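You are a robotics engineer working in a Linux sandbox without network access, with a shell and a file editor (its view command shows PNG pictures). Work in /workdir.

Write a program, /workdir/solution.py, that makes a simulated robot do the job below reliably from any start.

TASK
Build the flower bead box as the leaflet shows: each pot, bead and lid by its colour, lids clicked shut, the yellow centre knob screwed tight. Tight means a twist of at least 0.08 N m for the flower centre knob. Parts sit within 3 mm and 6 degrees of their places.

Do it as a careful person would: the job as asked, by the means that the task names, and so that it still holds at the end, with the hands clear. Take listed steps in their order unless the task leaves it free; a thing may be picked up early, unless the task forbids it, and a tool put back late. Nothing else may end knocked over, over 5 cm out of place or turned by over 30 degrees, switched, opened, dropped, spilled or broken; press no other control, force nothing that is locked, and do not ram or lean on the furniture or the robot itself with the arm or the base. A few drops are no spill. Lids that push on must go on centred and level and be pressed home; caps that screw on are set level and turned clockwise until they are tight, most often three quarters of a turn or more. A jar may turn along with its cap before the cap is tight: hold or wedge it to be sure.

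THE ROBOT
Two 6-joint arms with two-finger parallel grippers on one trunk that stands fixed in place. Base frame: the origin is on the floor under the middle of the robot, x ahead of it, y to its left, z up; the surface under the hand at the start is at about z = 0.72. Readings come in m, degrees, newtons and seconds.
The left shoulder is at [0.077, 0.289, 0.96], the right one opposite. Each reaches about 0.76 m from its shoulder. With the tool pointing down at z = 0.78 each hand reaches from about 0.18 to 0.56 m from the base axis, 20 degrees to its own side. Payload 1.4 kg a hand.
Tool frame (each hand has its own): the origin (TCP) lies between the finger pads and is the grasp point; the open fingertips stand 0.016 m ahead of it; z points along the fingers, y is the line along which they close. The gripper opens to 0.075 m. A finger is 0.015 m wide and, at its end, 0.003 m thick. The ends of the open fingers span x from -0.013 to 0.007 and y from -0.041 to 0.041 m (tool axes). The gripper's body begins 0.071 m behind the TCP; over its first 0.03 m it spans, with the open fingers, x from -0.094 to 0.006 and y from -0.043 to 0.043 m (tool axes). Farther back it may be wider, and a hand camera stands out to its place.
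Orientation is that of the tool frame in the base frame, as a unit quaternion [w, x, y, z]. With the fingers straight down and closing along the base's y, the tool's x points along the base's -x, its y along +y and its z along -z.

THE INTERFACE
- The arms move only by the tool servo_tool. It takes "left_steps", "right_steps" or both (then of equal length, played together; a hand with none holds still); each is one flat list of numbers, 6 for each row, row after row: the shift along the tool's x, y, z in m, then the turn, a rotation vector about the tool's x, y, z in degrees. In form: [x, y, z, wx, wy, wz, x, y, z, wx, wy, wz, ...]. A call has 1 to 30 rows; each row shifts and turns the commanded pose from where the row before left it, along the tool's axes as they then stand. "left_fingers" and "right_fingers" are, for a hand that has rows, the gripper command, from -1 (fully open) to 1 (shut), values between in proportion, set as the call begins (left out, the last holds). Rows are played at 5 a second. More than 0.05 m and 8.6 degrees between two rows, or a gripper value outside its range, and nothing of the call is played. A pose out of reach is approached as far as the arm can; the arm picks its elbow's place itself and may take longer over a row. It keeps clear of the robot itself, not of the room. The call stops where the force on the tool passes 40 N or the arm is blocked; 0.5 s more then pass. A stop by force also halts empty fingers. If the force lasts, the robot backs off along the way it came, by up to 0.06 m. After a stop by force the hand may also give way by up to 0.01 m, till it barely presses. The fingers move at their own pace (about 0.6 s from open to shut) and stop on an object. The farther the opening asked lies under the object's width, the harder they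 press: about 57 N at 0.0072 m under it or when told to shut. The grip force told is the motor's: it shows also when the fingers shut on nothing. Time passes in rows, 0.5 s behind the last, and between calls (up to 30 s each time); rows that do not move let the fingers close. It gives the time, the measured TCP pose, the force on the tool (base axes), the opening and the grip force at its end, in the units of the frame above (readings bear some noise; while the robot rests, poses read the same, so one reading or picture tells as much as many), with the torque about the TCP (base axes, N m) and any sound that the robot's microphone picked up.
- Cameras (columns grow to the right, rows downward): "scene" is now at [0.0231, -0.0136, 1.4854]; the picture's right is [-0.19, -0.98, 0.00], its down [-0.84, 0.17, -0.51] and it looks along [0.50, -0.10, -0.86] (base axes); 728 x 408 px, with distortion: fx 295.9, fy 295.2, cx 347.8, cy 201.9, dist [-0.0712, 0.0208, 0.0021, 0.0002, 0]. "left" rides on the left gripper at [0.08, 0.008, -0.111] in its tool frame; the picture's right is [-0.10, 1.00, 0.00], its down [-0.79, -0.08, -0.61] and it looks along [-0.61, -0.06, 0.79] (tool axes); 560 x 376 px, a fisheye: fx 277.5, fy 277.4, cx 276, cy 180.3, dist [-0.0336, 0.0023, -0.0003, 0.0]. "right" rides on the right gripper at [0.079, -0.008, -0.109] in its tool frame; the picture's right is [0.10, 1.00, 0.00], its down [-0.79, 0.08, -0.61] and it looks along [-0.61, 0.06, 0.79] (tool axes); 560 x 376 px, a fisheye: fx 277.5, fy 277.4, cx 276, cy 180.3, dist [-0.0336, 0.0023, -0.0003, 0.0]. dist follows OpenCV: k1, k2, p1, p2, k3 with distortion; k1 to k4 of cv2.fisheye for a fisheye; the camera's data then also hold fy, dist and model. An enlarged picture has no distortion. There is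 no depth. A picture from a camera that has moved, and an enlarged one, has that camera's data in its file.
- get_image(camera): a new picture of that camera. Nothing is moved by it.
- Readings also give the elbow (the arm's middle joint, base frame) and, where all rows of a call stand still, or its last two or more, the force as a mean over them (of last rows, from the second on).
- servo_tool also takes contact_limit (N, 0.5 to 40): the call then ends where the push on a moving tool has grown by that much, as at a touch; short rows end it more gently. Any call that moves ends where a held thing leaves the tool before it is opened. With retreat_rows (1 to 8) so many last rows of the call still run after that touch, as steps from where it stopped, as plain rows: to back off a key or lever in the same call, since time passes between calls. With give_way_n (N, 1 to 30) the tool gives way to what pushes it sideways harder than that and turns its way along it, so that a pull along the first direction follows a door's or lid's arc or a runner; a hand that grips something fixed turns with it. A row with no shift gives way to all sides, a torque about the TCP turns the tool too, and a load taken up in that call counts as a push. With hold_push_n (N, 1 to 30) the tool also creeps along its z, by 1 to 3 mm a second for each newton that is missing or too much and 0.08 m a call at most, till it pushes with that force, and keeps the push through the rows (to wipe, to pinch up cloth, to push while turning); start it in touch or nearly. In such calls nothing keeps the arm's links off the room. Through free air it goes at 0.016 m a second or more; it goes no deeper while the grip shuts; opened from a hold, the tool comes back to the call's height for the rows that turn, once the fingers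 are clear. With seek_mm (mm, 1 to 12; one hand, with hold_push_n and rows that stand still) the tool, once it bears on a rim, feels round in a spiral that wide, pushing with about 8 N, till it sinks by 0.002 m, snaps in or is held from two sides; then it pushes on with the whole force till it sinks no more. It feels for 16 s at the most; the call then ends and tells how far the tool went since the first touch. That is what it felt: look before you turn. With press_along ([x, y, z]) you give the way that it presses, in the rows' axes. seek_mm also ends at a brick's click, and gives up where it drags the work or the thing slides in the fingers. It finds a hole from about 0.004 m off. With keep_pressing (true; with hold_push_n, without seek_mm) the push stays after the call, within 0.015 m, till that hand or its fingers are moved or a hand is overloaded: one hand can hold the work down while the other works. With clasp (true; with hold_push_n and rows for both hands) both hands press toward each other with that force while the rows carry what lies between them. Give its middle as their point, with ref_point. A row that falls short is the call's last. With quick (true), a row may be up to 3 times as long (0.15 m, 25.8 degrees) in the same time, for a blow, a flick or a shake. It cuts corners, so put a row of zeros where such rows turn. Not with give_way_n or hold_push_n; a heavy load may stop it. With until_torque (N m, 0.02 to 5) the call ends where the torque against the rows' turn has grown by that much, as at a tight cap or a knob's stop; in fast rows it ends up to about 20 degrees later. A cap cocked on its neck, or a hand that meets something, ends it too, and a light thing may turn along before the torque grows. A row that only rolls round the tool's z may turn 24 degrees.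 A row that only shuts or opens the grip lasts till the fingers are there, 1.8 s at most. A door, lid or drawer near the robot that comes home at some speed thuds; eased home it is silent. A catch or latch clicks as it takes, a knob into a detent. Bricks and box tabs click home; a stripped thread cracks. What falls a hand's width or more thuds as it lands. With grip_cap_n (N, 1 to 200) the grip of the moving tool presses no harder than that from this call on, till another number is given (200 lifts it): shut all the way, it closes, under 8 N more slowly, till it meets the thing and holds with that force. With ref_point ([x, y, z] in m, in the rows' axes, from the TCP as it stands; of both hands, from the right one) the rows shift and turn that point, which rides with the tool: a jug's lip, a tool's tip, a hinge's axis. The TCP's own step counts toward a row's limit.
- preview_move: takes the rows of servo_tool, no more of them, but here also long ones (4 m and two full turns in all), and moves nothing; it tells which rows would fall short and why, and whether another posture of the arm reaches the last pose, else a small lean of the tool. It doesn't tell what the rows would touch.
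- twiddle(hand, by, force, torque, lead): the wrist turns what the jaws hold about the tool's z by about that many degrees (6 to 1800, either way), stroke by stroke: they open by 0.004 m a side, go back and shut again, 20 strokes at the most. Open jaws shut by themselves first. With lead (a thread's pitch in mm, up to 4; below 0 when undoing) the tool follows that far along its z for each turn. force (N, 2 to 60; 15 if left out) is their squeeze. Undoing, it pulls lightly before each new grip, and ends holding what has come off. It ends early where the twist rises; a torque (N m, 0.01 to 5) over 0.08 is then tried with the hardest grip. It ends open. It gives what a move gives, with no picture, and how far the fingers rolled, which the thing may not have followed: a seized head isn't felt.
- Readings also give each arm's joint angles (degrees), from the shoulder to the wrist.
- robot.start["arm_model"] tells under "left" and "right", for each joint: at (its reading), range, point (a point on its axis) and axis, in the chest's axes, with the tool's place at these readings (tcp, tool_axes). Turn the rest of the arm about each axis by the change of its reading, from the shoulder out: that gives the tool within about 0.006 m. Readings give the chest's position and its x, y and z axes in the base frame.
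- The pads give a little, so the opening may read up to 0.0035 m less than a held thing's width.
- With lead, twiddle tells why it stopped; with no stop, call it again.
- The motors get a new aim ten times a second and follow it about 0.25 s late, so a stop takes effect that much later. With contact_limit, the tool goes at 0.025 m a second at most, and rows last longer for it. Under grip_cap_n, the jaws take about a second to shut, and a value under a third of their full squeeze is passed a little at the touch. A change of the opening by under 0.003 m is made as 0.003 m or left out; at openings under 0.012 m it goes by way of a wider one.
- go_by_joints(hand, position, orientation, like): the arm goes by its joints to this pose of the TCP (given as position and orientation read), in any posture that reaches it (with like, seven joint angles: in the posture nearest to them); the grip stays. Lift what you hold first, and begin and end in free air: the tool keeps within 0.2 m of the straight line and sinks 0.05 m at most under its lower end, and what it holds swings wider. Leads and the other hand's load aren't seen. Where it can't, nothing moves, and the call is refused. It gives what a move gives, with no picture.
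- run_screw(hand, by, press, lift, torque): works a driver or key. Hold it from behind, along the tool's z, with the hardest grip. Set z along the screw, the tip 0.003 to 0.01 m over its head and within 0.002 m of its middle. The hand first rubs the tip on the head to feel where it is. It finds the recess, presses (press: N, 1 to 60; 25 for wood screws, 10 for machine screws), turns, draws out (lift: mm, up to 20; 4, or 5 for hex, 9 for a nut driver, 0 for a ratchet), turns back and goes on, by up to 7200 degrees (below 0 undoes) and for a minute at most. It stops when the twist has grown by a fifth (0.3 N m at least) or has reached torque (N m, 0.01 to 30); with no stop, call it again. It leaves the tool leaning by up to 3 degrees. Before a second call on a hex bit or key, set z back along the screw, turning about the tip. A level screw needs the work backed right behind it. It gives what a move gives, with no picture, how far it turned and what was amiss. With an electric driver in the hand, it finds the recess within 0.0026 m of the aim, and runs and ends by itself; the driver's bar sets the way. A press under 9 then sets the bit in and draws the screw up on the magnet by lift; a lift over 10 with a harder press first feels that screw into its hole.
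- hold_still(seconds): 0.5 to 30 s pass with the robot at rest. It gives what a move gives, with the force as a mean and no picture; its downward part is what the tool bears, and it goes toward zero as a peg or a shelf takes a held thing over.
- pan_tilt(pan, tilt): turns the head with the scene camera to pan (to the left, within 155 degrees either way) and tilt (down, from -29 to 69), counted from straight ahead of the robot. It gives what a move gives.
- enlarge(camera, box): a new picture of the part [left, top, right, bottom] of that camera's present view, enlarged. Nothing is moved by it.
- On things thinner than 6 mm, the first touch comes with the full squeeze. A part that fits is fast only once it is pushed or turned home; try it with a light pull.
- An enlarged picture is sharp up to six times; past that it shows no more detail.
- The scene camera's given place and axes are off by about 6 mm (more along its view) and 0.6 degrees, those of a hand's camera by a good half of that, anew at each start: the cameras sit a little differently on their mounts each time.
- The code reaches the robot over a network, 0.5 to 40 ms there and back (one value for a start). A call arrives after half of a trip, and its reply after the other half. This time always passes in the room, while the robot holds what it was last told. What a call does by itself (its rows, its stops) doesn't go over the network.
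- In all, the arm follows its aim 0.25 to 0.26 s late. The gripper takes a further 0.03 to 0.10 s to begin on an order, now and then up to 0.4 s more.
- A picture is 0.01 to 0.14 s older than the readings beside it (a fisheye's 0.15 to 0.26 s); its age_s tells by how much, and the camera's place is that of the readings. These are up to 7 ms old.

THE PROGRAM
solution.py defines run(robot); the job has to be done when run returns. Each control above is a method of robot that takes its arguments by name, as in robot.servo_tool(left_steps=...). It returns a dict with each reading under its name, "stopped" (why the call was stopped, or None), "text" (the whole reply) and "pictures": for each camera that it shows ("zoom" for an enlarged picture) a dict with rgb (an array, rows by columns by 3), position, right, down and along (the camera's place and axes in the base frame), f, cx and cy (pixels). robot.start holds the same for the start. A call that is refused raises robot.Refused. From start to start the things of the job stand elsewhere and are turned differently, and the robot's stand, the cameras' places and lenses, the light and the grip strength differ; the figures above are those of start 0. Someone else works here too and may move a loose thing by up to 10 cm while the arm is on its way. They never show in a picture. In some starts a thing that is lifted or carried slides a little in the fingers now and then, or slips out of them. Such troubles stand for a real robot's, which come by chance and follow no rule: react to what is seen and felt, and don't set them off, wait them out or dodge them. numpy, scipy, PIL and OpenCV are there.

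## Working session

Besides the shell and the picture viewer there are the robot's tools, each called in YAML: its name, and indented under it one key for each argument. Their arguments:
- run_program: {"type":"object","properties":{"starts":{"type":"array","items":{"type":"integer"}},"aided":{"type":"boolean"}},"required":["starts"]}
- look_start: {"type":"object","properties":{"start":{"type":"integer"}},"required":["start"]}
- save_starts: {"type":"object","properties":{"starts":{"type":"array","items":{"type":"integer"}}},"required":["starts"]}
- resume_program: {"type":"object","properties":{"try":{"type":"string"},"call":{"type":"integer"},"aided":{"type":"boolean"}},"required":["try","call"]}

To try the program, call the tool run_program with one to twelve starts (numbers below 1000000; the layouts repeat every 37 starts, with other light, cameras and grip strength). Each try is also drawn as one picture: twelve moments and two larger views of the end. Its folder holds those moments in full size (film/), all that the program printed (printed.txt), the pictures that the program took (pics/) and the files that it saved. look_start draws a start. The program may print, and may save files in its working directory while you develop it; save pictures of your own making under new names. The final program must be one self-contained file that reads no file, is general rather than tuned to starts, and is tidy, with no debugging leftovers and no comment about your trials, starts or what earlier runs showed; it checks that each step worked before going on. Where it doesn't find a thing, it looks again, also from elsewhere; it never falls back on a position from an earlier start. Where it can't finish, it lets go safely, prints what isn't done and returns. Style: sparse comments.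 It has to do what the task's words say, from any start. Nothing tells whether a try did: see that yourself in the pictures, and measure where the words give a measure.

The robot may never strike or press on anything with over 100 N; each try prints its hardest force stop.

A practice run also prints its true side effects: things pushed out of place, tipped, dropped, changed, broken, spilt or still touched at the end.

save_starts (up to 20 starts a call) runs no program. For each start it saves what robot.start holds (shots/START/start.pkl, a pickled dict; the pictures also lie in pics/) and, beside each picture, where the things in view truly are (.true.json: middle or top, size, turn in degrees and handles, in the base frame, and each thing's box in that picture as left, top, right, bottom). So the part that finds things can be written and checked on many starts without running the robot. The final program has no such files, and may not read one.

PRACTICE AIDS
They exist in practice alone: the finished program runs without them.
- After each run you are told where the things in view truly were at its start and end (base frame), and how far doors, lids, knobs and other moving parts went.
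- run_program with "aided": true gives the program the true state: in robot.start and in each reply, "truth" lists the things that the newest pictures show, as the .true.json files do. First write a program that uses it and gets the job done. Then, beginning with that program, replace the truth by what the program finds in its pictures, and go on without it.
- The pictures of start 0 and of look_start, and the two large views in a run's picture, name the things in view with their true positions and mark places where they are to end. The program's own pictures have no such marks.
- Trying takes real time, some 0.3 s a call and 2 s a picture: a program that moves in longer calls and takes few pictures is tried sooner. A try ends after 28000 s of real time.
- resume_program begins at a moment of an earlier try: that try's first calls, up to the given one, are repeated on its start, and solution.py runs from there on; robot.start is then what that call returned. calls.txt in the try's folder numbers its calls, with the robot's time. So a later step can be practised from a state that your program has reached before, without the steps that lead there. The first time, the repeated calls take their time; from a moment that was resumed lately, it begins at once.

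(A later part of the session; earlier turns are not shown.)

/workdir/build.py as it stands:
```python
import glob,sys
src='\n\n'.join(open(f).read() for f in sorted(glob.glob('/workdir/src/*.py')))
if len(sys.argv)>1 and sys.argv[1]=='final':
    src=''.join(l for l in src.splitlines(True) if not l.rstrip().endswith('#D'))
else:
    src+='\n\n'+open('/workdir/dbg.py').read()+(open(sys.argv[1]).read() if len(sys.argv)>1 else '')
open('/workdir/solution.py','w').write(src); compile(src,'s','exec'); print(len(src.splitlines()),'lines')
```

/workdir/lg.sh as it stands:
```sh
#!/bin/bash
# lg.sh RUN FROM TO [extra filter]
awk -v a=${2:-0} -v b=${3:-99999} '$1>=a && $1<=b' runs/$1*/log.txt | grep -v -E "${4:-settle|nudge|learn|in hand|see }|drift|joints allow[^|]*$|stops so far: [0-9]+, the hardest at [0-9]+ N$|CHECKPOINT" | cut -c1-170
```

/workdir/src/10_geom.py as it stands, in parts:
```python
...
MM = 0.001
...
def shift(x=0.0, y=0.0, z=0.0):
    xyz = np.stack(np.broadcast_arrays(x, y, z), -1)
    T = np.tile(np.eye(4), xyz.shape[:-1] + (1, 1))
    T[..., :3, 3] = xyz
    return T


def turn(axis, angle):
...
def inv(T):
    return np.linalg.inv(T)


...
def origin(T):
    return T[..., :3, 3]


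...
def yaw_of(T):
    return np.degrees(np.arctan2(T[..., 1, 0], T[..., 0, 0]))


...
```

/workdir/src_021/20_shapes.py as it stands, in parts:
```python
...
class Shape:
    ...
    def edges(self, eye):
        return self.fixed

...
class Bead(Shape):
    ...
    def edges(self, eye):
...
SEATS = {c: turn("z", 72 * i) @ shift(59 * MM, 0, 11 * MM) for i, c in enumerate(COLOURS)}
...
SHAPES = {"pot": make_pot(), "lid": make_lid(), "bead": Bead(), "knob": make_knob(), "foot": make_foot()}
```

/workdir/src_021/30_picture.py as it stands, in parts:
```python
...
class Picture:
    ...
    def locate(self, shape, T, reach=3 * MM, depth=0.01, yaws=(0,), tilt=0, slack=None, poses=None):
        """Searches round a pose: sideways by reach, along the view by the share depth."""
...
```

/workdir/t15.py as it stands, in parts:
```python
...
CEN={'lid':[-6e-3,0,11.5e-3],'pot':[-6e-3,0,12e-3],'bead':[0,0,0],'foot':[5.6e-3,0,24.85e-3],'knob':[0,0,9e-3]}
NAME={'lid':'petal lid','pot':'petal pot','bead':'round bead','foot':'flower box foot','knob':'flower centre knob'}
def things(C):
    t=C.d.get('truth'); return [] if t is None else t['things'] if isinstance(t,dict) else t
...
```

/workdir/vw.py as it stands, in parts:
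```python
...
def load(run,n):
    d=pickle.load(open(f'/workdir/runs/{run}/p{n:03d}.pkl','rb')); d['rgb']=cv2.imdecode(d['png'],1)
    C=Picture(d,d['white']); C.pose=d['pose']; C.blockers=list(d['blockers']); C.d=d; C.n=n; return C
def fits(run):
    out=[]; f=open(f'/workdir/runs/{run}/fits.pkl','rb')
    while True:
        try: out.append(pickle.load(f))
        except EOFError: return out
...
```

```bash
cd /workdir && ./lg.sh 023_start6 540 590 'nudge|learn' | head -60; echo ======; ./lg.sh 023_start8 1180 1235 'settle|nudge|learn' | tail -32; echo =====; ./lg.sh 023_start3 50 80 'settle|nudge|learn' | tail -20; echo =====; ./lg.sh 023_start2 1240 1275 'settle|nudge|learn' | tail -22
```

```text
542   see foot p116 q 0.736 [330.2   0.7 720.7] yaw -73.6 tilt 0.6
542   see fitted blue bead p116 q 0.896 [350.1  56.2 745.3] yaw 70.7 tilt 0.9
542 FITTED blue bead 0.896 [-1.88 -0.59  0.  ] [-0.4  0.7 -0. ]
542 STEP the teal bead real 1016 cpu 51
542 route teal bead 1.836 right grip 0.0 0.0 [0.284  0.037  0.7435] -37.419 True
553   see teal bead p117 q 0.917 [ 443.8 -184.3  725.1] yaw -177.0 tilt 90.8
553   slid [ 442.2654 -184.3733  728.2461]
553 route teal bead 5.782 right grip 0.0 35.0 [ 0.4    -0.21    0.7301] 120.0 True
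557   see teal bead p118 q 0.875 [ 442.5 -182.9  728. ] yaw -179.0 tilt 90.9
557   slid [ 441.1022 -183.1085  729.1335]
558     settle [ 2.1  1.2  3.2  0.  -1.   0.5]
560     settle [-3.6 -0.7 -8.1 -0.6  0.6  0.3]
561     settle [ 3.7  1.9  8.3 -0.  -1.6  0.1]
562     settle [-2.7 -0.7 -6.9 -0.8  0.3  0. ]
563     settle [ 4.6  1.8  8.4 -0.1 -1.8  0. ]
565     settle [ 3.5  4.3 -0.4  0.5 -0.8  0.5]
566     settle [ 1.9 -0.   3.5 -0.6 -0.6 -0.1]
567     settle [-1.2  1.8 -3.4 -0.1  0.3  0.4]
568     settle [ 2.6  0.7  3.8 -0.4 -0.7 -0. ]
568   see teal bead p119 q 0.99 [ 442.8 -183.7  727.2] yaw -178.4 tilt 91.2
568   slid [ 438.9863 -184.2323  728.8832]
568     settle [ 0.5 -0.4 -0.5 -0.4 -0.7 -0.1]
571 TROUBLE the fingers did not close on the teal bead
571 STEP the teal bead real 1052 cpu 53
581   foot at [ 0.3339 -0.0008  0.7168] -73.15 0.93
581   see red pot p120 q 0.536 [ 493.5 -291.1  726.1] yaw 42.7 tilt 0.0
581   see red lid p120 q 0.981 [ 502.4 -299.9  726. ] yaw 14.6 tilt 0.0
581   see purple pot p120 q 0.607 [ 491.2 -375.   725.7] yaw -18.1 tilt 0.1
581   see purple lid p120 q 0.951 [ 501.6 -384.1  725.7] yaw -19.2 tilt 0.1
581   see yellow knob p120 q 0.892 [ 505.1 -467.   726. ] yaw 17.9 tilt 0.1
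581   see red pot p121 q 0.532 [ 491.9 -293.9  725.8] yaw 11.7 tilt 0.1
581   see red lid p121 q 0.961 [ 502.3 -300.   726. ] yaw 14.7 tilt 0.1
581   see red pot p123 q 0.58 [ 491.3 -292.9  725.8] yaw 13.5 tilt 0.0
581   see red lid p123 q 0.913 [ 501.8 -299.8  726.2] yaw 14.1 tilt 0.1
581   see purple pot p123 q 0.558 [ 490.3 -374.7  725.9] yaw -20.8 tilt 0.0
581   see purple lid p123 q 0.922 [ 501.1 -383.8  725.9] yaw -20.0 tilt 0.1
581   see blue pot p123 q 0.569 [ 578.6 -308.7  725.8] yaw 20.0 tilt 0.0
581   see blue lid p123 q 0.903 [ 591.2 -315.1  726. ] yaw 23.2 tilt 0.1
581   see teal pot p123 q 0.524 [ 574.  -201.3  725.9] yaw 70.4 tilt 0.0
581   see teal lid p123 q 0.942 [ 586.4 -205.5  726.1] yaw 78.0 tilt 0.1
581   see orange pot p123 q 0.463 [ 565.4 -387.6  725.8] yaw 173.6 tilt 0.1
581   see orange lid p123 q 0.913 [ 578.1 -396.   726. ] yaw 173.0 tilt 0.1
581   see yellow knob p123 q 0.875 [ 504.7 -467.1  725.9] yaw 14.9 tilt 0.1
581   see teal pot p124 q 0.518 [ 570.5 -214.4  725.9] yaw -128.9 tilt 0.0
581   see teal lid p124 q 0.961 [ 586.3 -205.4  726.1] yaw 78.1 tilt 0.1
581 STEP the teal bead real 1072 cpu 55
581 route teal bead 2.554 right grip 0.0 12.0 [0.2872 0.0352 0.7422] 143.078 True
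588   see teal bead p126 q 0.851 [ 446.4 -183.8  726.1] yaw 177.5 tilt 91.2
588   slid [ 444.7384 -183.8217  728.5421]
588 route teal bead 5.592 right grip 0.0 35.0 [ 0.4    -0.21    0.7301] 120.0 True
======
1183   see held teal lid p214 q 0.886 [272.8   8.2 752.2] yaw 145.8 tilt 0.7
1183   in hand moved [-0.6295 -0.0824  0.8822] [-0.1 -0.6  1.8] gap 13.9
1183   see foot p214 q 0.706 [320.9 -26.7 721.9] yaw -72.8 tilt 0.7
1183   sunk [ 0.4044 -0.646   1.8204] by arm [0.1084 0.2652 2.8813]
1184   press 10 [1.5, 3.3, 7.3] [ 0.8342 -0.588   1.1091]
1185   press 13 [-0.1, 0.6, 11.0] [ 0.8877 -0.3065  0.1518]
1186   press 16 [1.0, 1.9, 13.1] [ 0.9991 -0.1086 -0.0293]
1188   press 19 [0.3, -0.1, 16.7] [ 1.1566  0.0515 -0.3907]
1189    REPLY right joints allow a turn about the tool's z of: [60.0, -40.0] | heard: snap
1189   press 22 [-0.7, -0.9, 17.7] [ 1.2364 -0.0907 -1.3517]
1193   see foot p215 q 0.651 [320.8 -26.7 721.8] yaw -72.8 tilt 0.2
1193   see fitted teal lid p215 q 0.928 [273.    6.4 753.7] yaw 143.7 tilt 0.7
1193 FITTED teal lid 0.928 [-0.58  0.68  2.97] [-0.8 -0.2 -0.2]
1193 STEP the orange lid real 2214 cpu 93
1193 route orange lid 4.33 right grip 112.5 -14.0 [ 0.2736 -0.0621  0.751 ] -143.934 True
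1198   see orange lid p216 q 0.97 [ 551.3 -423.2  727.8] yaw -34.8 tilt 0.3
1204   see orange lid p217 q 0.964 [ 551.3 -421.7  728.2] yaw -35.0 tilt 0.4
1214   see held orange lid p218 q 0.954 [ 555.8 -421.5  747.4] yaw -34.5 tilt 0.3
1214   in hand moved [-0.4366 -0.3408  0.4228] [ 0.4 -0.   0.4] gap 13.6
1221   see held orange lid p219 q 0.955 [275.1 -65.5 779.2] yaw -143.1 tilt 1.1
1221   in hand moved [ 1.4802 -0.0678  0.7004] [ 0.2  0.3 -0.1] gap 13.6
1221   see foot p219 q 0.593 [314.4 -24.6 720.8] yaw -72.4 tilt 1.4
1221   see fitted orange pot p219 q 0.972 [268.2 -60.8 731.5] yaw -143.1 tilt 0.6
1229   see held orange lid p220 q 0.898 [269.  -61.5 758.4] yaw -142.2 tilt 1.8
1229   in hand moved [-0.5023 -0.192   0.8234] [0.2 0.4 0.8] gap 13.6
1229   see foot p220 q 0.549 [316.5 -26.4 720.7] yaw -71.9 tilt 2.6
1229 TROUBLE the foot is not where it was
1229 STEP the orange lid real 2259 cpu 96
=====
63   see teal pot p28 q 0.589 [ 541.  -232.4  725.8] yaw -9.2 tilt 0.0
63   see teal lid p28 q 0.981 [ 552.5 -237.6  726.4] yaw -8.6 tilt 0.1
63   see orange pot p28 q 0.523 [ 538.3 -411.2  726.2] yaw -34.4 tilt 0.1
63   see orange lid p28 q 0.971 [ 550.  -420.6  726.4] yaw -33.9 tilt 0.1
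63   see yellow knob p28 q 0.786 [ 470.1 -482.8  726.2] yaw 14.6 tilt 0.1
63   see blue pot p29 q 1.0 [547.   75.8 726.5] yaw 20.5 tilt 0.1
63   see teal pot p29 q 0.599 [ 541.  -232.5  725.7] yaw -9.3 tilt 0.0
63   see teal lid p29 q 0.961 [ 552.5 -237.6  726.4] yaw -8.6 tilt 0.1
63   see red pot p30 q 1.0 [545.7 161.2 726.5] yaw -14.6 tilt 0.1
63   see purple pot p30 q 0.99 [526.9 235.4 726.3] yaw 167.4 tilt 0.0
63   see blue pot p30 q 1.0 [547.   75.8 726.6] yaw 20.5 tilt 0.1
63   see teal pot p30 q 0.97 [427.7 302.9 726.4] yaw -103.0 tilt 0.0
63   see orange pot p30 q 1.0 [454.9 200.7 726.7] yaw -29.6 tilt 0.1
63 STEP the foot real 160 cpu 16
63 route red bead 0.157 left grip 0.0 0.0 [0.37   0.135  0.7282] 0.0 True
72   see red bead p31 q 0.875 [281.6  43.3 729.2] yaw -0.0 tilt 0.6
72   slid [281.8641  43.2133 728.4987]
77   see red bead p32 q 0.419 [274.1  48.6 732.5] yaw 24.0 tilt 29.4
77 TROUBLE the red bead is not where it was
77 STEP the foot real 181 cpu 19
=====
1251   see fitted blue pot p205 q 0.901 [260.3  33.8 731.7] yaw 144.1 tilt 0.1
1251   miss [-1.6451  3.4176 -4.6613] [-2.  -1.   0.2]
1261   see held blue bead p206 q 0.8 [262.   30.6 764.9] yaw 9.1 tilt 1.5
1261   in hand moved [-0.0117 -0.117  -0.2972] [-1.3 -0.6 -0.1] gap 17.1
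1261   see foot p206 q 0.857 [311.8  -5.9 723.4] yaw 0.1 tilt 0.5
1261   see fitted blue pot p206 q 0.936 [263.6  28.9 733.7] yaw 144.3 tilt 0.9
1261   miss [ 1.9171 -2.9896  0.67  ] [0.5 1.  0.2]
1266   see held blue bead p207 q 0.814 [264.9  26.1 762.7] yaw 9.4 tilt 1.6
1266   in hand moved [ 0.001  -0.1102  0.0521] [1.4 0.9 0. ] gap 17.1
1266   see foot p207 q 0.852 [310.4  -3.1 722.4] yaw 0.1 tilt 0.2
1266   see fitted blue pot p207 q 0.924 [262.1  31.6 733.3] yaw 144.4 tilt 0.4
1266   miss [-1.5867  2.3244 -0.2568] [-1.3 -1.1 -0. ]
1266 TROUBLE the blue bead does not line up
1266 STEP the blue bead real 2119 cpu 93
1271 TROUBLE no room for the blue bead
1271 STEP the blue bead real 2125 cpu 93
1271 TROUBLE no room for the blue bead
1271 STEP the blue bead real 2128 cpu 93
1271 TROUBLE no room for the blue bead
1271 STEP the blue bead real 2130 cpu 93
1271 TROUBLE no room for the blue bead
1271 END real 2132 cpu 93
```

```bash
cd /workdir && cat vw.py; python3 vw.py runs/023_start3 2:500 31 32; cp m.png m1.png; python3 vw.py runs/023_start8 3:500 215 219 220; cp m.png m2.png; ./lg.sh 023_start3 63 78 'xxxx' | tail -22
```

```text
from lib import *
import lib
def load(run,n):
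    d=pickle.load(open(f'/workdir/runs/{run}/p{n:03d}.pkl','rb')); d['rgb']=cv2.imdecode(d['png'],1)
    C=Picture(d,d['white']); C.pose=d['pose']; C.blockers=list(d['blockers']); C.d=d; C.n=n; return C
def fits(run):
    out=[]; f=open(f'/workdir/runs/{run}/fits.pkl','rb')
    while True:
        try: out.append(pickle.load(f))
        except EOFError: return out
def view(run,ns,cols=3,w=520,marks=True):
    F=fits(run); ims=[]
    for n in ns:
        C=load(run,n); im=cv2.resize(C.rgb,None,fx=2,fy=2,interpolation=cv2.INTER_CUBIC)
        im=(255*(im/255/ (np.percentile(im,99.5)/255)).clip(0,1)**0.8).astype(np.uint8)
        for tag,k,T,q in F:
            if k==n and marks:
                kind=tag.split()[-1]; kind='foot' if kind not in SHAPES else kind
                draw(C,SHAPES[kind],T,2,im,(255,255,0) if kind!='foot' else (0,255,0))
        cv2.putText(im,str(n),(10,50),0,1.6,(255,255,255),3); ims.append(im)
    save(ims,min(cols,len(ims)),w=w)
if __name__=='__main__':
    a=sys.argv; view(a[1],[int(x) for x in a[3:]],*[int(x) for x in a[2].split(':')])
63   see orange lid p28 q 0.971 [ 550.  -420.6  726.4] yaw -33.9 tilt 0.1
63   see yellow knob p28 q 0.786 [ 470.1 -482.8  726.2] yaw 14.6 tilt 0.1
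63   see blue pot p29 q 1.0 [547.   75.8 726.5] yaw 20.5 tilt 0.1
63   see teal pot p29 q 0.599 [ 541.  -232.5  725.7] yaw -9.3 tilt 0.0
63   see teal lid p29 q 0.961 [ 552.5 -237.6  726.4] yaw -8.6 tilt 0.1
63   see red pot p30 q 1.0 [545.7 161.2 726.5] yaw -14.6 tilt 0.1
63   see purple pot p30 q 0.99 [526.9 235.4 726.3] yaw 167.4 tilt 0.0
63   see blue pot p30 q 1.0 [547.   75.8 726.6] yaw 20.5 tilt 0.1
63   see teal pot p30 q 0.97 [427.7 302.9 726.4] yaw -103.0 tilt 0.0
63   see orange pot p30 q 1.0 [454.9 200.7 726.7] yaw -29.6 tilt 0.1
63   learn right 4 [-0.2 -0.4  1.   0.4  0.5 -1.7  6.   2.2  1.  -0.1 -0.1 -0.2] last [-1.3  0.5  0.2 -0.4  0.   0.7]
63 STEP the foot real 160 cpu 16
63 route red bead 0.157 left grip 0.0 0.0 [0.37   0.135  0.7282] 0.0 True
72   see red bead p31 q 0.875 [281.6  43.3 729.2] yaw -0.0 tilt 0.6
72   slid [281.8641  43.2133 728.4987]
74     settle [-1.5 -1.2 -1.5 -0.2 -0.   0.2]
76     settle [-1.3 -0.6 -3.8 -0.   0.1  0.1]
77     nudge [ 0.    0.71  0.   -0.49 -0.42  0.14] [-0.05  1.    0.03 -0.61 -0.38 -0.02]
77     settle [ 0.3 -1.   1.7 -0.1 -0.5  0.1]
77   see red bead p32 q 0.419 [274.1  48.6 732.5] yaw 24.0 tilt 29.4
77 TROUBLE the red bead is not where it was
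77 STEP the foot real 181 cpu 19Traceback (most recent call last):
  File "/workdir/vw.py", line 23, in <module>
    a=sys.argv; view(a[1],[int(x) for x in a[3:]],*[int(x) for x in a[2].split(':')])
                ~~~~^^^^^^^^^^^^^^^^^^^^^^^^^^^^^^^^^^^^^^^^^^^^^^^^^^^^^^^^^^^^^^^^^
  File "/workdir/vw.py", line 12, in view
    F=fits(run); ims=[]
  File "/workdir/vw.py", line 7, in fits
    out=[]; f=open(f'/workdir/runs/{run}/fits.pkl','rb')
              ~~~~^^^^^^^^^^^^^^^^^^^^^^^^^^^^^^^^^^^^^^
FileNotFoundError: [Errno 2] No such file or directory: '/workdir/runs/runs/023_start3/fits.pkl'
Traceback (most recent call last):
  File "/workdir/vw.py", line 23, in <module>
    a=sys.argv; view(a[1],[int(x) for x in a[3:]],*[int(x) for x in a[2].split(':')])
                ~~~~^^^^^^^^^^^^^^^^^^^^^^^^^^^^^^^^^^^^^^^^^^^^^^^^^^^^^^^^^^^^^^^^^
  File "/workdir/vw.py", line 12, in view
    F=fits(run); ims=[]
  File "/workdir/vw.py", line 7, in fits
    out=[]; f=open(f'/workdir/runs/{run}/fits.pkl','rb')
              ~~~~^^^^^^^^^^^^^^^^^^^^^^^^^^^^^^^^^^^^^^
FileNotFoundError: [Errno 2] No such file or directory: '/workdir/runs/runs/023_start8/fits.pkl'
```

View /workdir/m1.png

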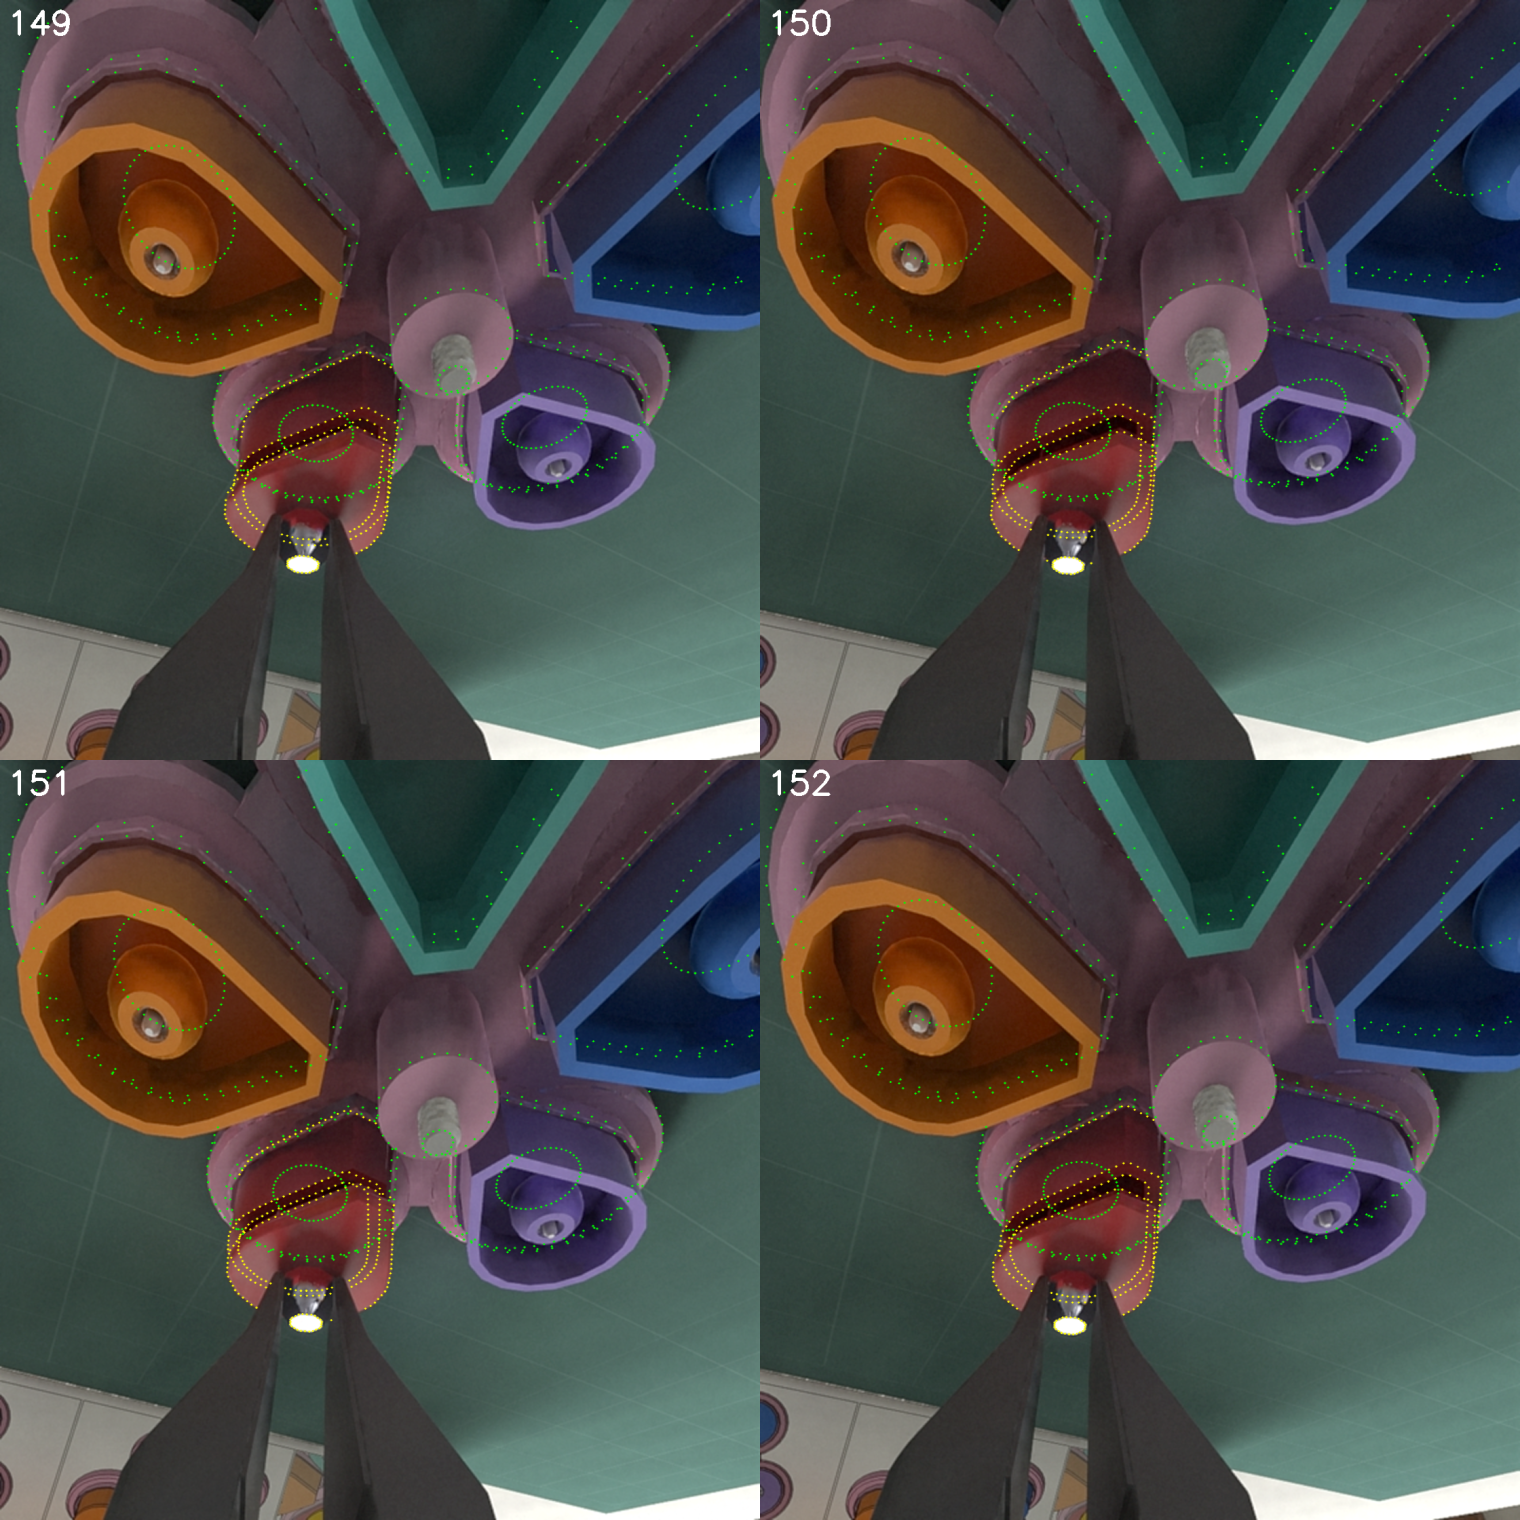

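View /workdir/m2.png

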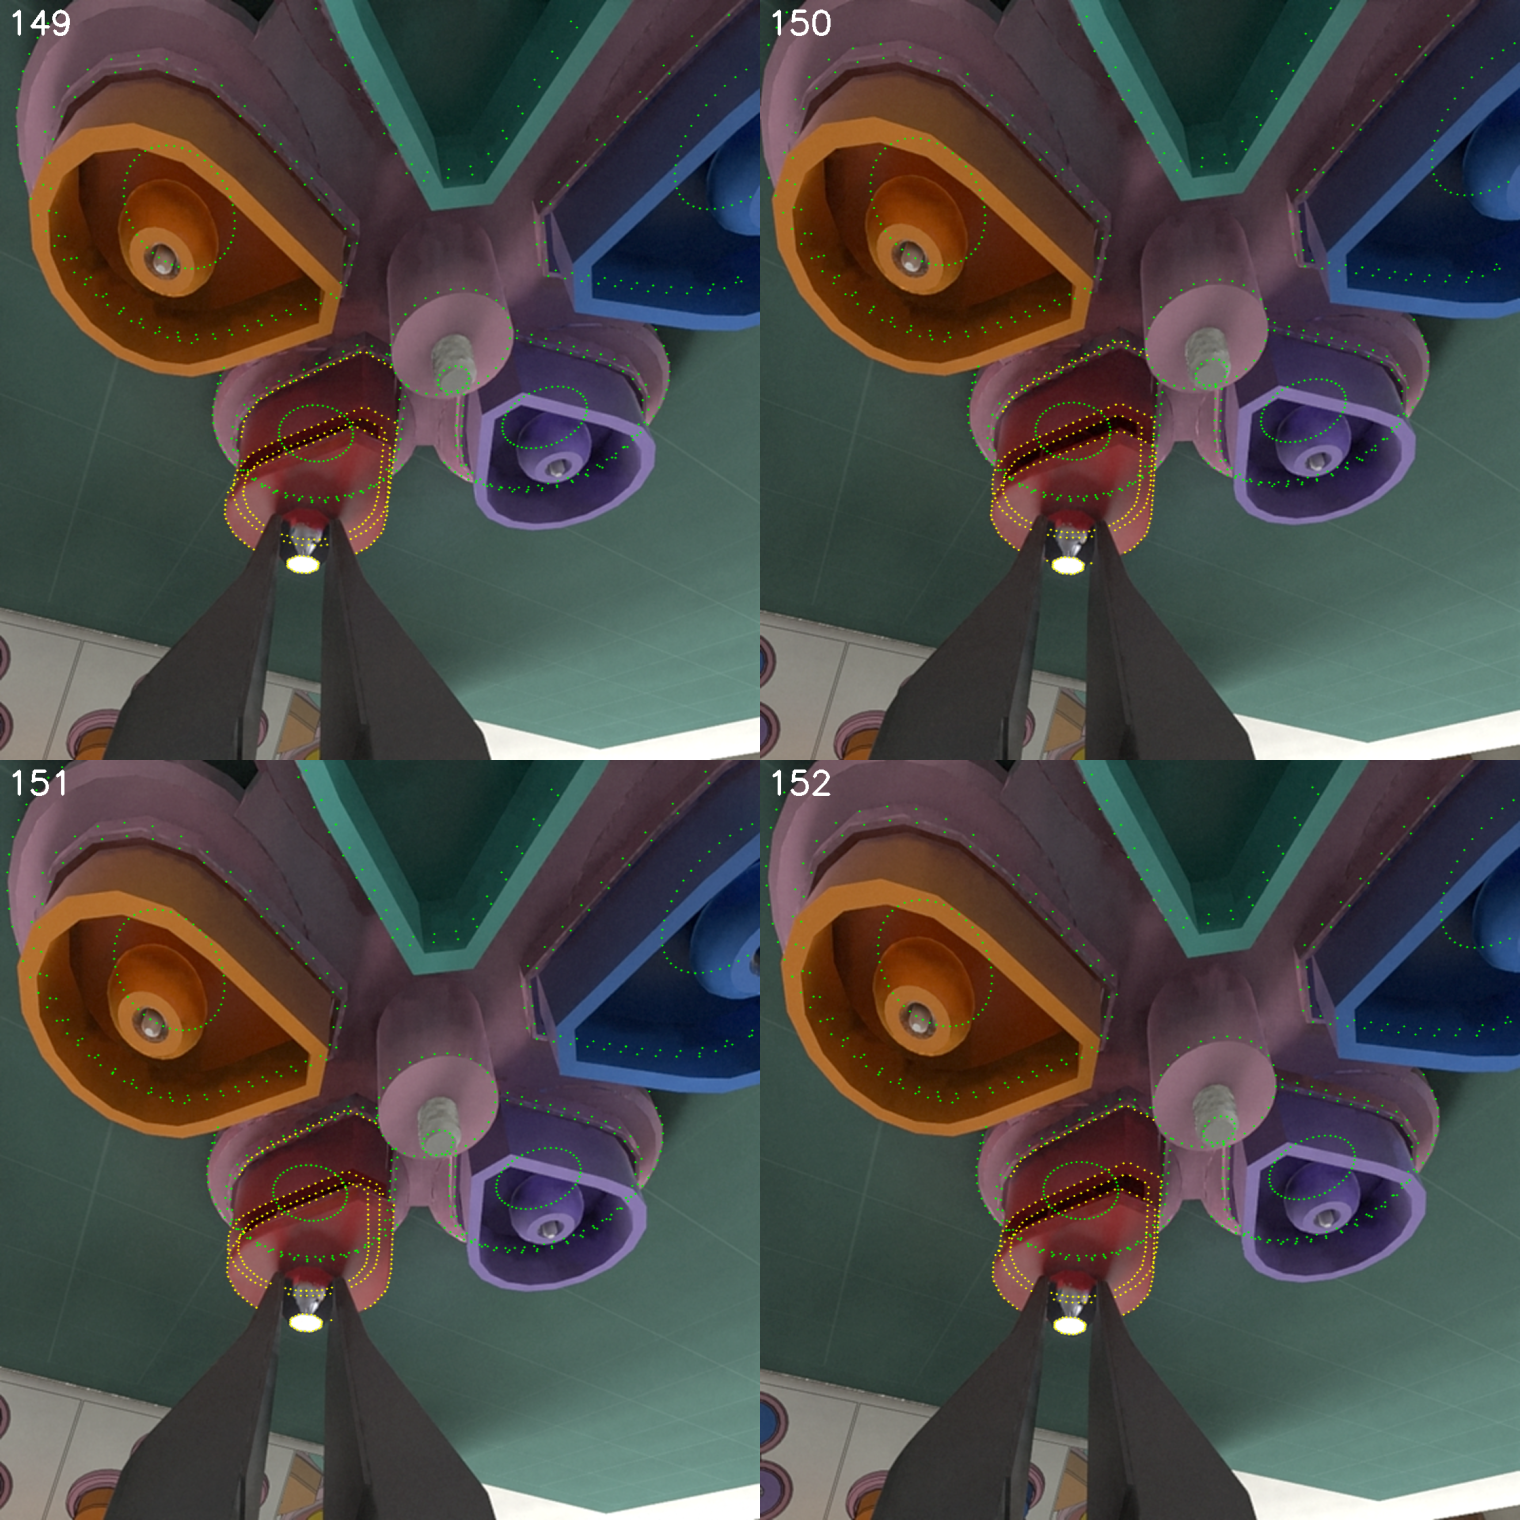

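```bash
cd /workdir && python3 vw.py 023_start3 2:450 31 32 && cp m.png m1.png; python3 vw.py 023_start8 2:600 219 220 && cp m.png m2.png
```

```text
(no output)
```

View /workdir/m1.png

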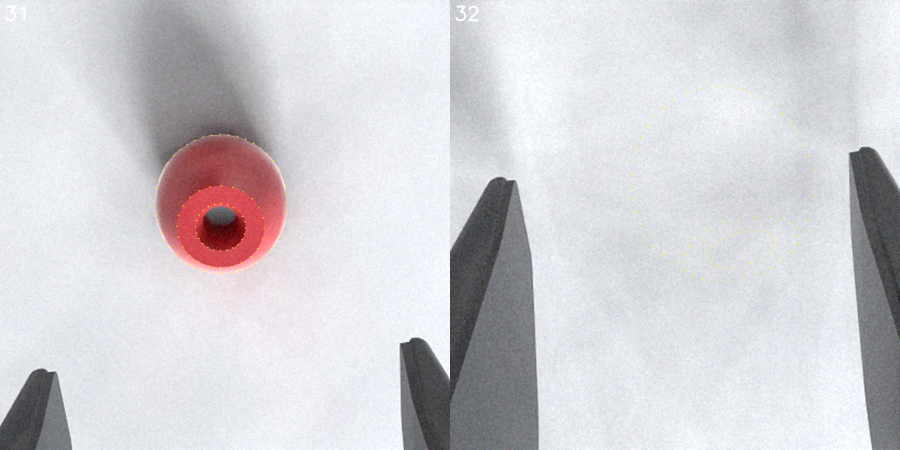

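View /workdir/m2.png

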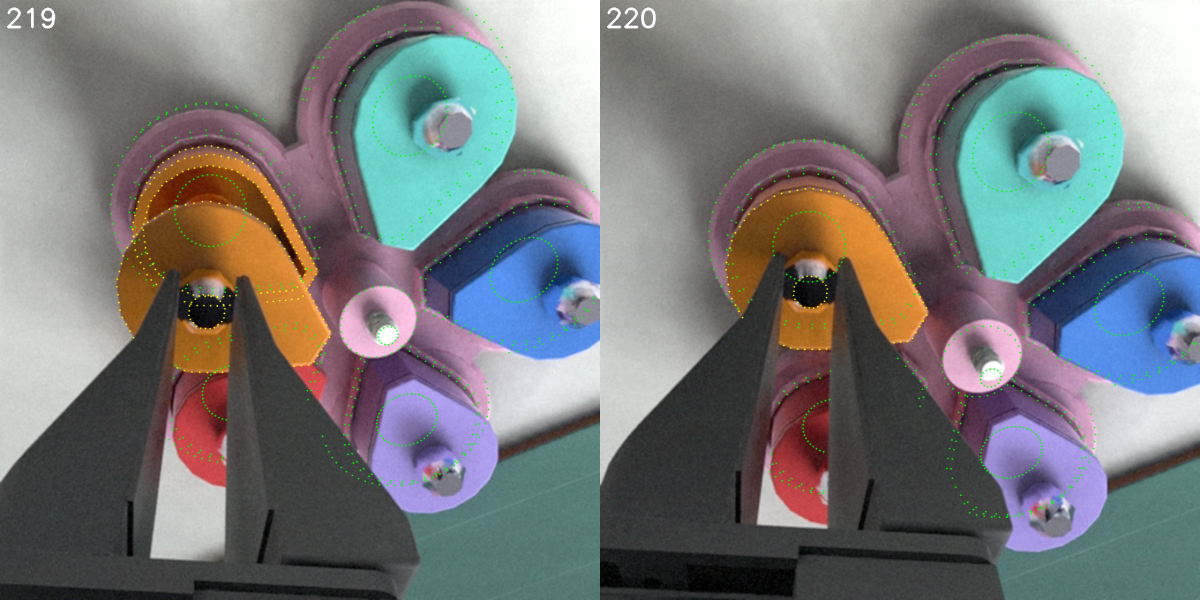

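```bash
cd /workdir && python3 stats.py 023 | cut -c1-220 | tail -40; cat t15.py
```

```text
023_start8 531.0 the purple bead [[0.9, -0.1, 20.8], [0.1, 0.1, 22.7], [0.1, 0.2, 12.1]]
023_start8 621.0 the blue bead [[2.1, -1.0, 20.2], [1.2, 1.4, 12.7]]
023_start8 711.0 the teal bead [[0.7, -1.6, 22.1], [0.2, -1.4, 23.6], [0.1, 0.1, 11.7]]
('bead', 'fitted') 52 
   mean [ 0.9   0.02 -0.08 -0.   -0.08  0.04  0.  ] sd [0.03 0.73 0.64 0.01 0.54 0.59 0.  ] 
   min [ 0.81 -1.91 -1.59 -0.02 -1.2  -1.8  -0.  ] max [ 0.98  1.63  1.36  0.01  1.1   1.2  -0.  ]
('bead', 'looks') 55 mean 2.51 sd 2.42 min 1 max 13
('bead', 'n') 55 mean 1.18 sd 0.51 min 1 max 3
('bead', 'sunk') 55 
   mean [-0.5   0.12 12.46  0.13 -0.23 12.35] sd [1.82 0.7  1.98 0.81 0.92 1.44] 
   min [-10.01  -1.44  10.09  -1.43  -5.25  10.93] max [ 1.23  2.86 22.61  4.57  0.86 20.07]
('bead', 'time') 55 mean 64.69 sd 29.74 min 40.0 max 192.0
('knob', 'fitted') 10 
   mean [ 0.86  0.79 -0.53  0.02 -0.03  0.38 14.29] sd [0.03 0.64 0.9  0.95 0.42 0.52 9.54] 
   min [ 0.8  -0.15 -1.73 -1.23 -0.9  -0.6   0.3 ] max [ 0.9   1.83  1.01  1.5   0.7   1.   31.  ]
('knob', 'looks') 10 mean 2.2 sd 1.08 min 1 max 5
('knob', 'n') 10 mean 1.1 sd 0.3 min 1 max 2
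('knob', 'sunk') 10 
   mean [ 1.04 -0.02  6.7   0.45  0.11  6.92] sd [0.66 0.98 0.68 0.66 0.45 0.63] 
   min [ 0.23 -1.38  5.53 -0.48 -0.6   5.39] max [2.13 1.52 7.73 1.6  0.96 7.6 ]
('knob', 'time') 10 mean 408.8 sd 38.39 min 341.0 max 470.0
('lid', 'fitted') 57 
   mean [ 0.93  0.2   0.17 -0.47  0.33 -0.13 -0.05] sd [0.03 0.93 0.96 1.69 0.95 0.96 1.08] 
   min [ 0.85 -3.08 -2.98 -3.8  -1.7  -2.4  -3.  ] max [0.99 2.64 2.25 2.97 2.   1.5  2.2 ]
('lid', 'looks') 57 mean 2.86 sd 1.96 min 1 max 9
('lid', 'n') 57 mean 1.26 sd 0.61 min 1 max 3
('lid', 'press') 51 mean 21.18 sd 2.79 min 13.0 max 34.0
('lid', 'sunk') 57 
   mean [ 0.13 -0.02  2.85 -0.03  0.02  3.24] sd [0.93 0.6  1.65 0.54 0.7  1.49] 
   min [-1.18 -1.61  0.55 -1.16 -0.68  1.5 ] max [4.16 2.75 8.22 2.06 3.4  8.47]
('lid', 'time') 57 mean 66.74 sd 19.76 min 39.0 max 129.0
('pot', 'fitted') 71 
   mean [ 0.95  0.05  0.2   0.17  0.09 -0.04  0.04] sd [0.03 0.52 0.72 0.85 0.52 0.42 0.48] 
   min [ 0.85 -1.72 -0.65 -3.57 -1.1  -1.5  -1.3 ] max [1.   1.25 3.34 2.58 2.3  1.5  1.6 ]
('pot', 'looks') 60 mean 2.02 sd 2.36 min 1 max 12
('pot', 'n') 60 mean 1.03 sd 0.18 min 1 max 2
('pot', 'sunk') 60 
   mean [0.03 0.46 1.19 0.14 0.21 1.04] sd [0.86 2.05 2.03 1.   0.78 1.41] 
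   min [-4.29 -0.52 -0.27 -0.72 -0.71 -0.43] max [ 1.2   9.94 10.4   5.09  4.54  6.28]
('pot', 'time') 60 mean 56.52 sd 26.17 min 38.0 max 163.0
from vw import *
import collections
CEN={'lid':[-6e-3,0,11.5e-3],'pot':[-6e-3,0,12e-3],'bead':[0,0,0],'foot':[5.6e-3,0,24.85e-3],'knob':[0,0,9e-3]}
NAME={'lid':'petal lid','pot':'petal pot','bead':'round bead','foot':'flower box foot','knob':'flower centre knob'}
def things(C):
    t=C.d.get('truth'); return [] if t is None else t['things'] if isinstance(t,dict) else t
def true_held(C,kind,Tfoot,T):
    """true centre of the part, in the picture's frame, going by the fitted foot"""
    tf=[t for t in things(C) if t['name']==NAME['foot']]; c=[np.array(t['centre']) for t in things(C) if t['name']==NAME[kind]]
    if not tf or not c: return None
    F=shift(*tf[0]['centre'])@turn('z',tf[0]['yaw']+90)@shift(*-np.array(CEN['foot']))
    p=apply(Tfoot@inv(F),np.array(c)); e=np.linalg.norm(p-apply(T,CEN[kind]),axis=1)
    return p[e.argmin()] if e.min()<0.009 else None
def grasps(run,kind):
    F=fits(run); foot={n:T for tag,n,T,q in F if tag=='foot'}; out=[]
    for tag,n,T,q in F:
        if tag.endswith(kind) and not tag.startswith(('held','fitted','lost')): last=(n,T,q); new=True
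        if tag.startswith('held') and tag.endswith(kind):
            if new: out.append([(tag,*last,None)]); new=False
            out[-1].append((tag,n,T,q,foot.get(n)))
    return out
if __name__=='__main__':
    kind=sys.argv[1]; R=[]
    for run in sorted(glob.glob('runs/%s*'%sys.argv[2])):
        run=run[5:]
        for g in grasps(run,kind):
            held=[];true=[]
            for tag,n,T,q,Tf in g:
                C=load(run,n); I=inv(C.d['tool']); held.append(apply(I@T,CEN[kind])); ray=unit(held[-1]-apply(I,C.eye))
                if Tf is not None:
                    p=true_held(C,kind,Tf,T)
                    if p is not None: true.append(apply(I,p))
            if len(true)<2: continue
            t=np.mean(true[:4],0); e=(np.array(held)-t)*1e3
            R.append(np.r_[e[:4]@ray,(e[2]-ray*(e[2]@ray))[:2]])
            if len(sys.argv)>3: print(run,g[0][0],g[1][1],(e@ray).round(1)[:9],'q',[round(x[3],2) for x in g[:4]])
    R=np.array(R); print(len(R),'range error: near, lifted, first look, second look; lateral x,y\n mean',R.mean(0).round(2),'\n sd',R.std(0).round(2),'\n max',np.abs(R).max(0).round(1))
```

```bash
cd /workdir && cat lib.py | head -30; cat > t16.py <<'E'
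from t15 import *
FLAT=(0.002,0.002,0.00003,0.05,0.05,2)
def rel(C,kind):
    tf=[t for t in things(C) if t['name']==NAME['foot']]
    if not tf: return []
    F=shift(*tf[0]['centre'])@turn('z',tf[0]['yaw']+90)@shift(*-np.array(CEN['foot']))
    return [inv(F)@shift(*t['centre'])@turn('z',t['yaw']+90)@shift(*-np.array(CEN[kind])) for t in things(C) if t['name']==NAME[kind]]
R=collections.defaultdict(list)
for run in sorted(glob.glob('runs/023*')):
    run=run[5:]; F=fits(run); by=collections.defaultdict(dict)
    for tag,n,T,q in F: by[n][tag]=(T,q)
    prev=None
    for n,d in sorted(by.items()):
        if 'foot' not in d: prev=None; continue
        held=[t for t in d if t.startswith('held')]; fitted=[t for t in d if t.startswith('fitted')]
        if not fitted: continue
        name=(held or fitted)[0].split(); colour,kind=name[1:]
        if kind=='knob' or (kind=='lid' and not held): continue
        Tf=d['foot'][0]; C=load(run,n)
        true=[T for T in rel(C,'pot') if np.linalg.norm(origin(T)-origin(SEATS[colour]))<0.004]
        if not true: continue
        if held:
            H=d[held[0]][0]; C.blockers+=[b@inv(H) for b in SHAPES[kind].bodies]
            h=(inv(Tf)@H)[2,3]; cls=kind+(' far' if h>{'bead':0.055,'lid':0.049}[kind] else ' close')
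        else: cls=kind+' inspect'
        T,q=C.locate(SHAPES['pot'],Tf@SEATS[colour],3*MM,0,(-2,2),slack=FLAT)
        e=inv(true[0])@inv(Tf)@T; s=inv(SEATS[colour])@true[0]
        R[cls].append([q,len(C.edges(SHAPES['pot'],T)),*origin(e)[:2]*1e3,yaw_of(e),*origin(s)[:2]*1e3,yaw_of(s)])
for k,v in R.items():
    v=np.array(v); print(k,len(v),'mean',v.mean(0).round(2),'\n    sd',v.std(0).round(2),'\n    max',np.abs(v).max(0).round(2),'min q',v[:,0].min().round(2))
E
python3 build.py drv3.py; time python3 t16.py
```

```text
import glob,pickle,sys,time,os
from PIL import Image
import numpy as np
np.set_printoptions(precision=4,suppress=True,linewidth=200)
for _f in sorted(glob.glob('/workdir/src/*.py')): exec(compile(open(_f).read(),_f,'exec'))
def log(*a): print(*a)
def draw(C,shape,T,s=2,im=None,col=(255,255,0)):
    if im is None: im=cv2.resize(C.rgb,None,fx=s,fy=s,interpolation=cv2.INTER_CUBIC)
    for u in C.project(apply(T,C.edges(shape,T)[:,:3])): cv2.circle(im,(int((u[0]+0.5)*s*4-2),int((u[1]+0.5)*s*4-2)),4,col,-1,cv2.LINE_AA,2)
    return im
def save(ims,cols=None,out='/workdir/m.png',w=None):
    if w: ims=[cv2.resize(i,(w,int(w*i.shape[0]/i.shape[1])),interpolation=cv2.INTER_AREA) for i in ims]
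    cols=cols or len(ims); h=max(i.shape[0] for i in ims); w=max(i.shape[1] for i in ims)
    W=np.zeros((h*((len(ims)+cols-1)//cols),w*cols,3),np.uint8)
    for k,i in enumerate(ims): W[k//cols*h:k//cols*h+i.shape[0],k%cols*w:k%cols*w+i.shape[1]]=i
    Image.fromarray(W).save(out)
def shapefit(make,x0,free,pics,Ts,slack=(0.02,0.02,0.02,10,10,10),rounds=6,reach=1.5e-3):
    """alternates pose fits and a joint linearised step on shape parameters (edge counts may vary)"""
    x=np.array(x0,float); Ts=list(Ts); T0=list(Ts)
    for it in range(rounds):
        sh=make(x); H=np.eye(len(free))*0.3; g=np.zeros(len(free)); qs=[]; rs=[]
        for i,C in enumerate(pics):
            Ts[i],q=C.fit(sh,Ts[i],reach if it<rounds-2 else reach/4,slack,T0[i]); qs.append(q)
            E,uv,n,w=C.last; T=Ts[i]; P=apply(T,E[:,:3]); now=C.project(P); r=((uv-now)*n).sum(1); rs.append(np.sqrt((w*r*r).sum()/w.sum()))
            G=np.stack([((C.project(P+1e-5*d)-now)*n).sum(1)*1e5 for d in np.eye(3)],1); J=np.c_[G,np.cross(P-origin(T),G)]
            eye=apply(inv(T),C.eye); A=sh.edges(eye); idx=[np.argmin(np.abs(A-e).sum(1)) for e in E]; S=[]
            for k in free:
                y=x.copy(); y[k]+=1e-4; B=make(y).edges(eye); S.append((((B-A)[idx,:3]@T[:3,:3].T)*G).sum(1)/1e-4 if len(A)==len(B) else 0*r)
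            S=np.array(S).T; JJ=(J.T*w)@J+np.diag(1/np.r_[slack[:3],np.radians(slack[3:])]**2); JS=(J.T*w)@S
            H+=(S.T*w)@S-JS.T@np.linalg.solve(JJ,JS); g+=S.T@(w*r)-JS.T@np.linalg.solve(JJ,J.T@(w*r))*0
1777 lines
pot inspect 71 mean [  0.94 183.99   0.01   0.21   0.08  -0.04  -0.07  -0.04] 
    sd [ 0.06 12.05  0.49  0.7   0.62  0.49  0.58  0.49] 
    max [  1.   197.     1.13   2.48   2.19   0.98   1.43   1.  ] min q 0.56
bead far 68 mean [  0.94 151.78   0.     0.14   0.07   0.11  -0.06   0.07] 
    sd [ 0.04 10.3   0.51  0.55  0.5   0.54  0.57  0.46] 
    max [  0.99 184.     1.44   1.35   1.42   0.98   1.43   1.  ] min q 0.83
bead close 145 mean [  0.95 156.32  -0.03   0.2    0.1    0.19  -0.04   0.05] 
    sd [0.03 7.83 0.48 0.6  0.49 0.56 0.56 0.41] 
    max [  1.   170.     1.66   2.27   1.48   0.98   1.43   1.  ] min q 0.87
bead inspect 52 mean [  0.93 176.15  -0.05   0.03   0.07   0.12   0.04  -0.02] 
    sd [0.03 8.13 0.5  0.67 0.48 0.49 0.61 0.64] 
    max [  0.99 189.     1.4    1.94   1.17   0.92   1.22   2.  ] min q 0.85
lid far 86 mean [  0.9  106.76   0.12   0.16   0.16   0.04   0.05  -0.07] 
    sd [ 0.05 13.93  0.74  0.83  0.9   0.47  0.58  0.59] 
    max [  0.99 139.     1.94   2.02   2.31   1.41   1.22   2.  ] min q 0.76
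lid close 195 mean [ 0.88 65.89  0.14  0.06  0.07  0.1   0.14 -0.07] 
    sd [ 0.08 14.01  0.74  0.87  1.2   0.48  0.57  0.74] 
    max [ 1.   99.    2.15  2.27  3.84  1.46  1.34  2.  ] min q 0.61
real	0m45.849s
user	0m43.379s
sys	0m2.514s
```

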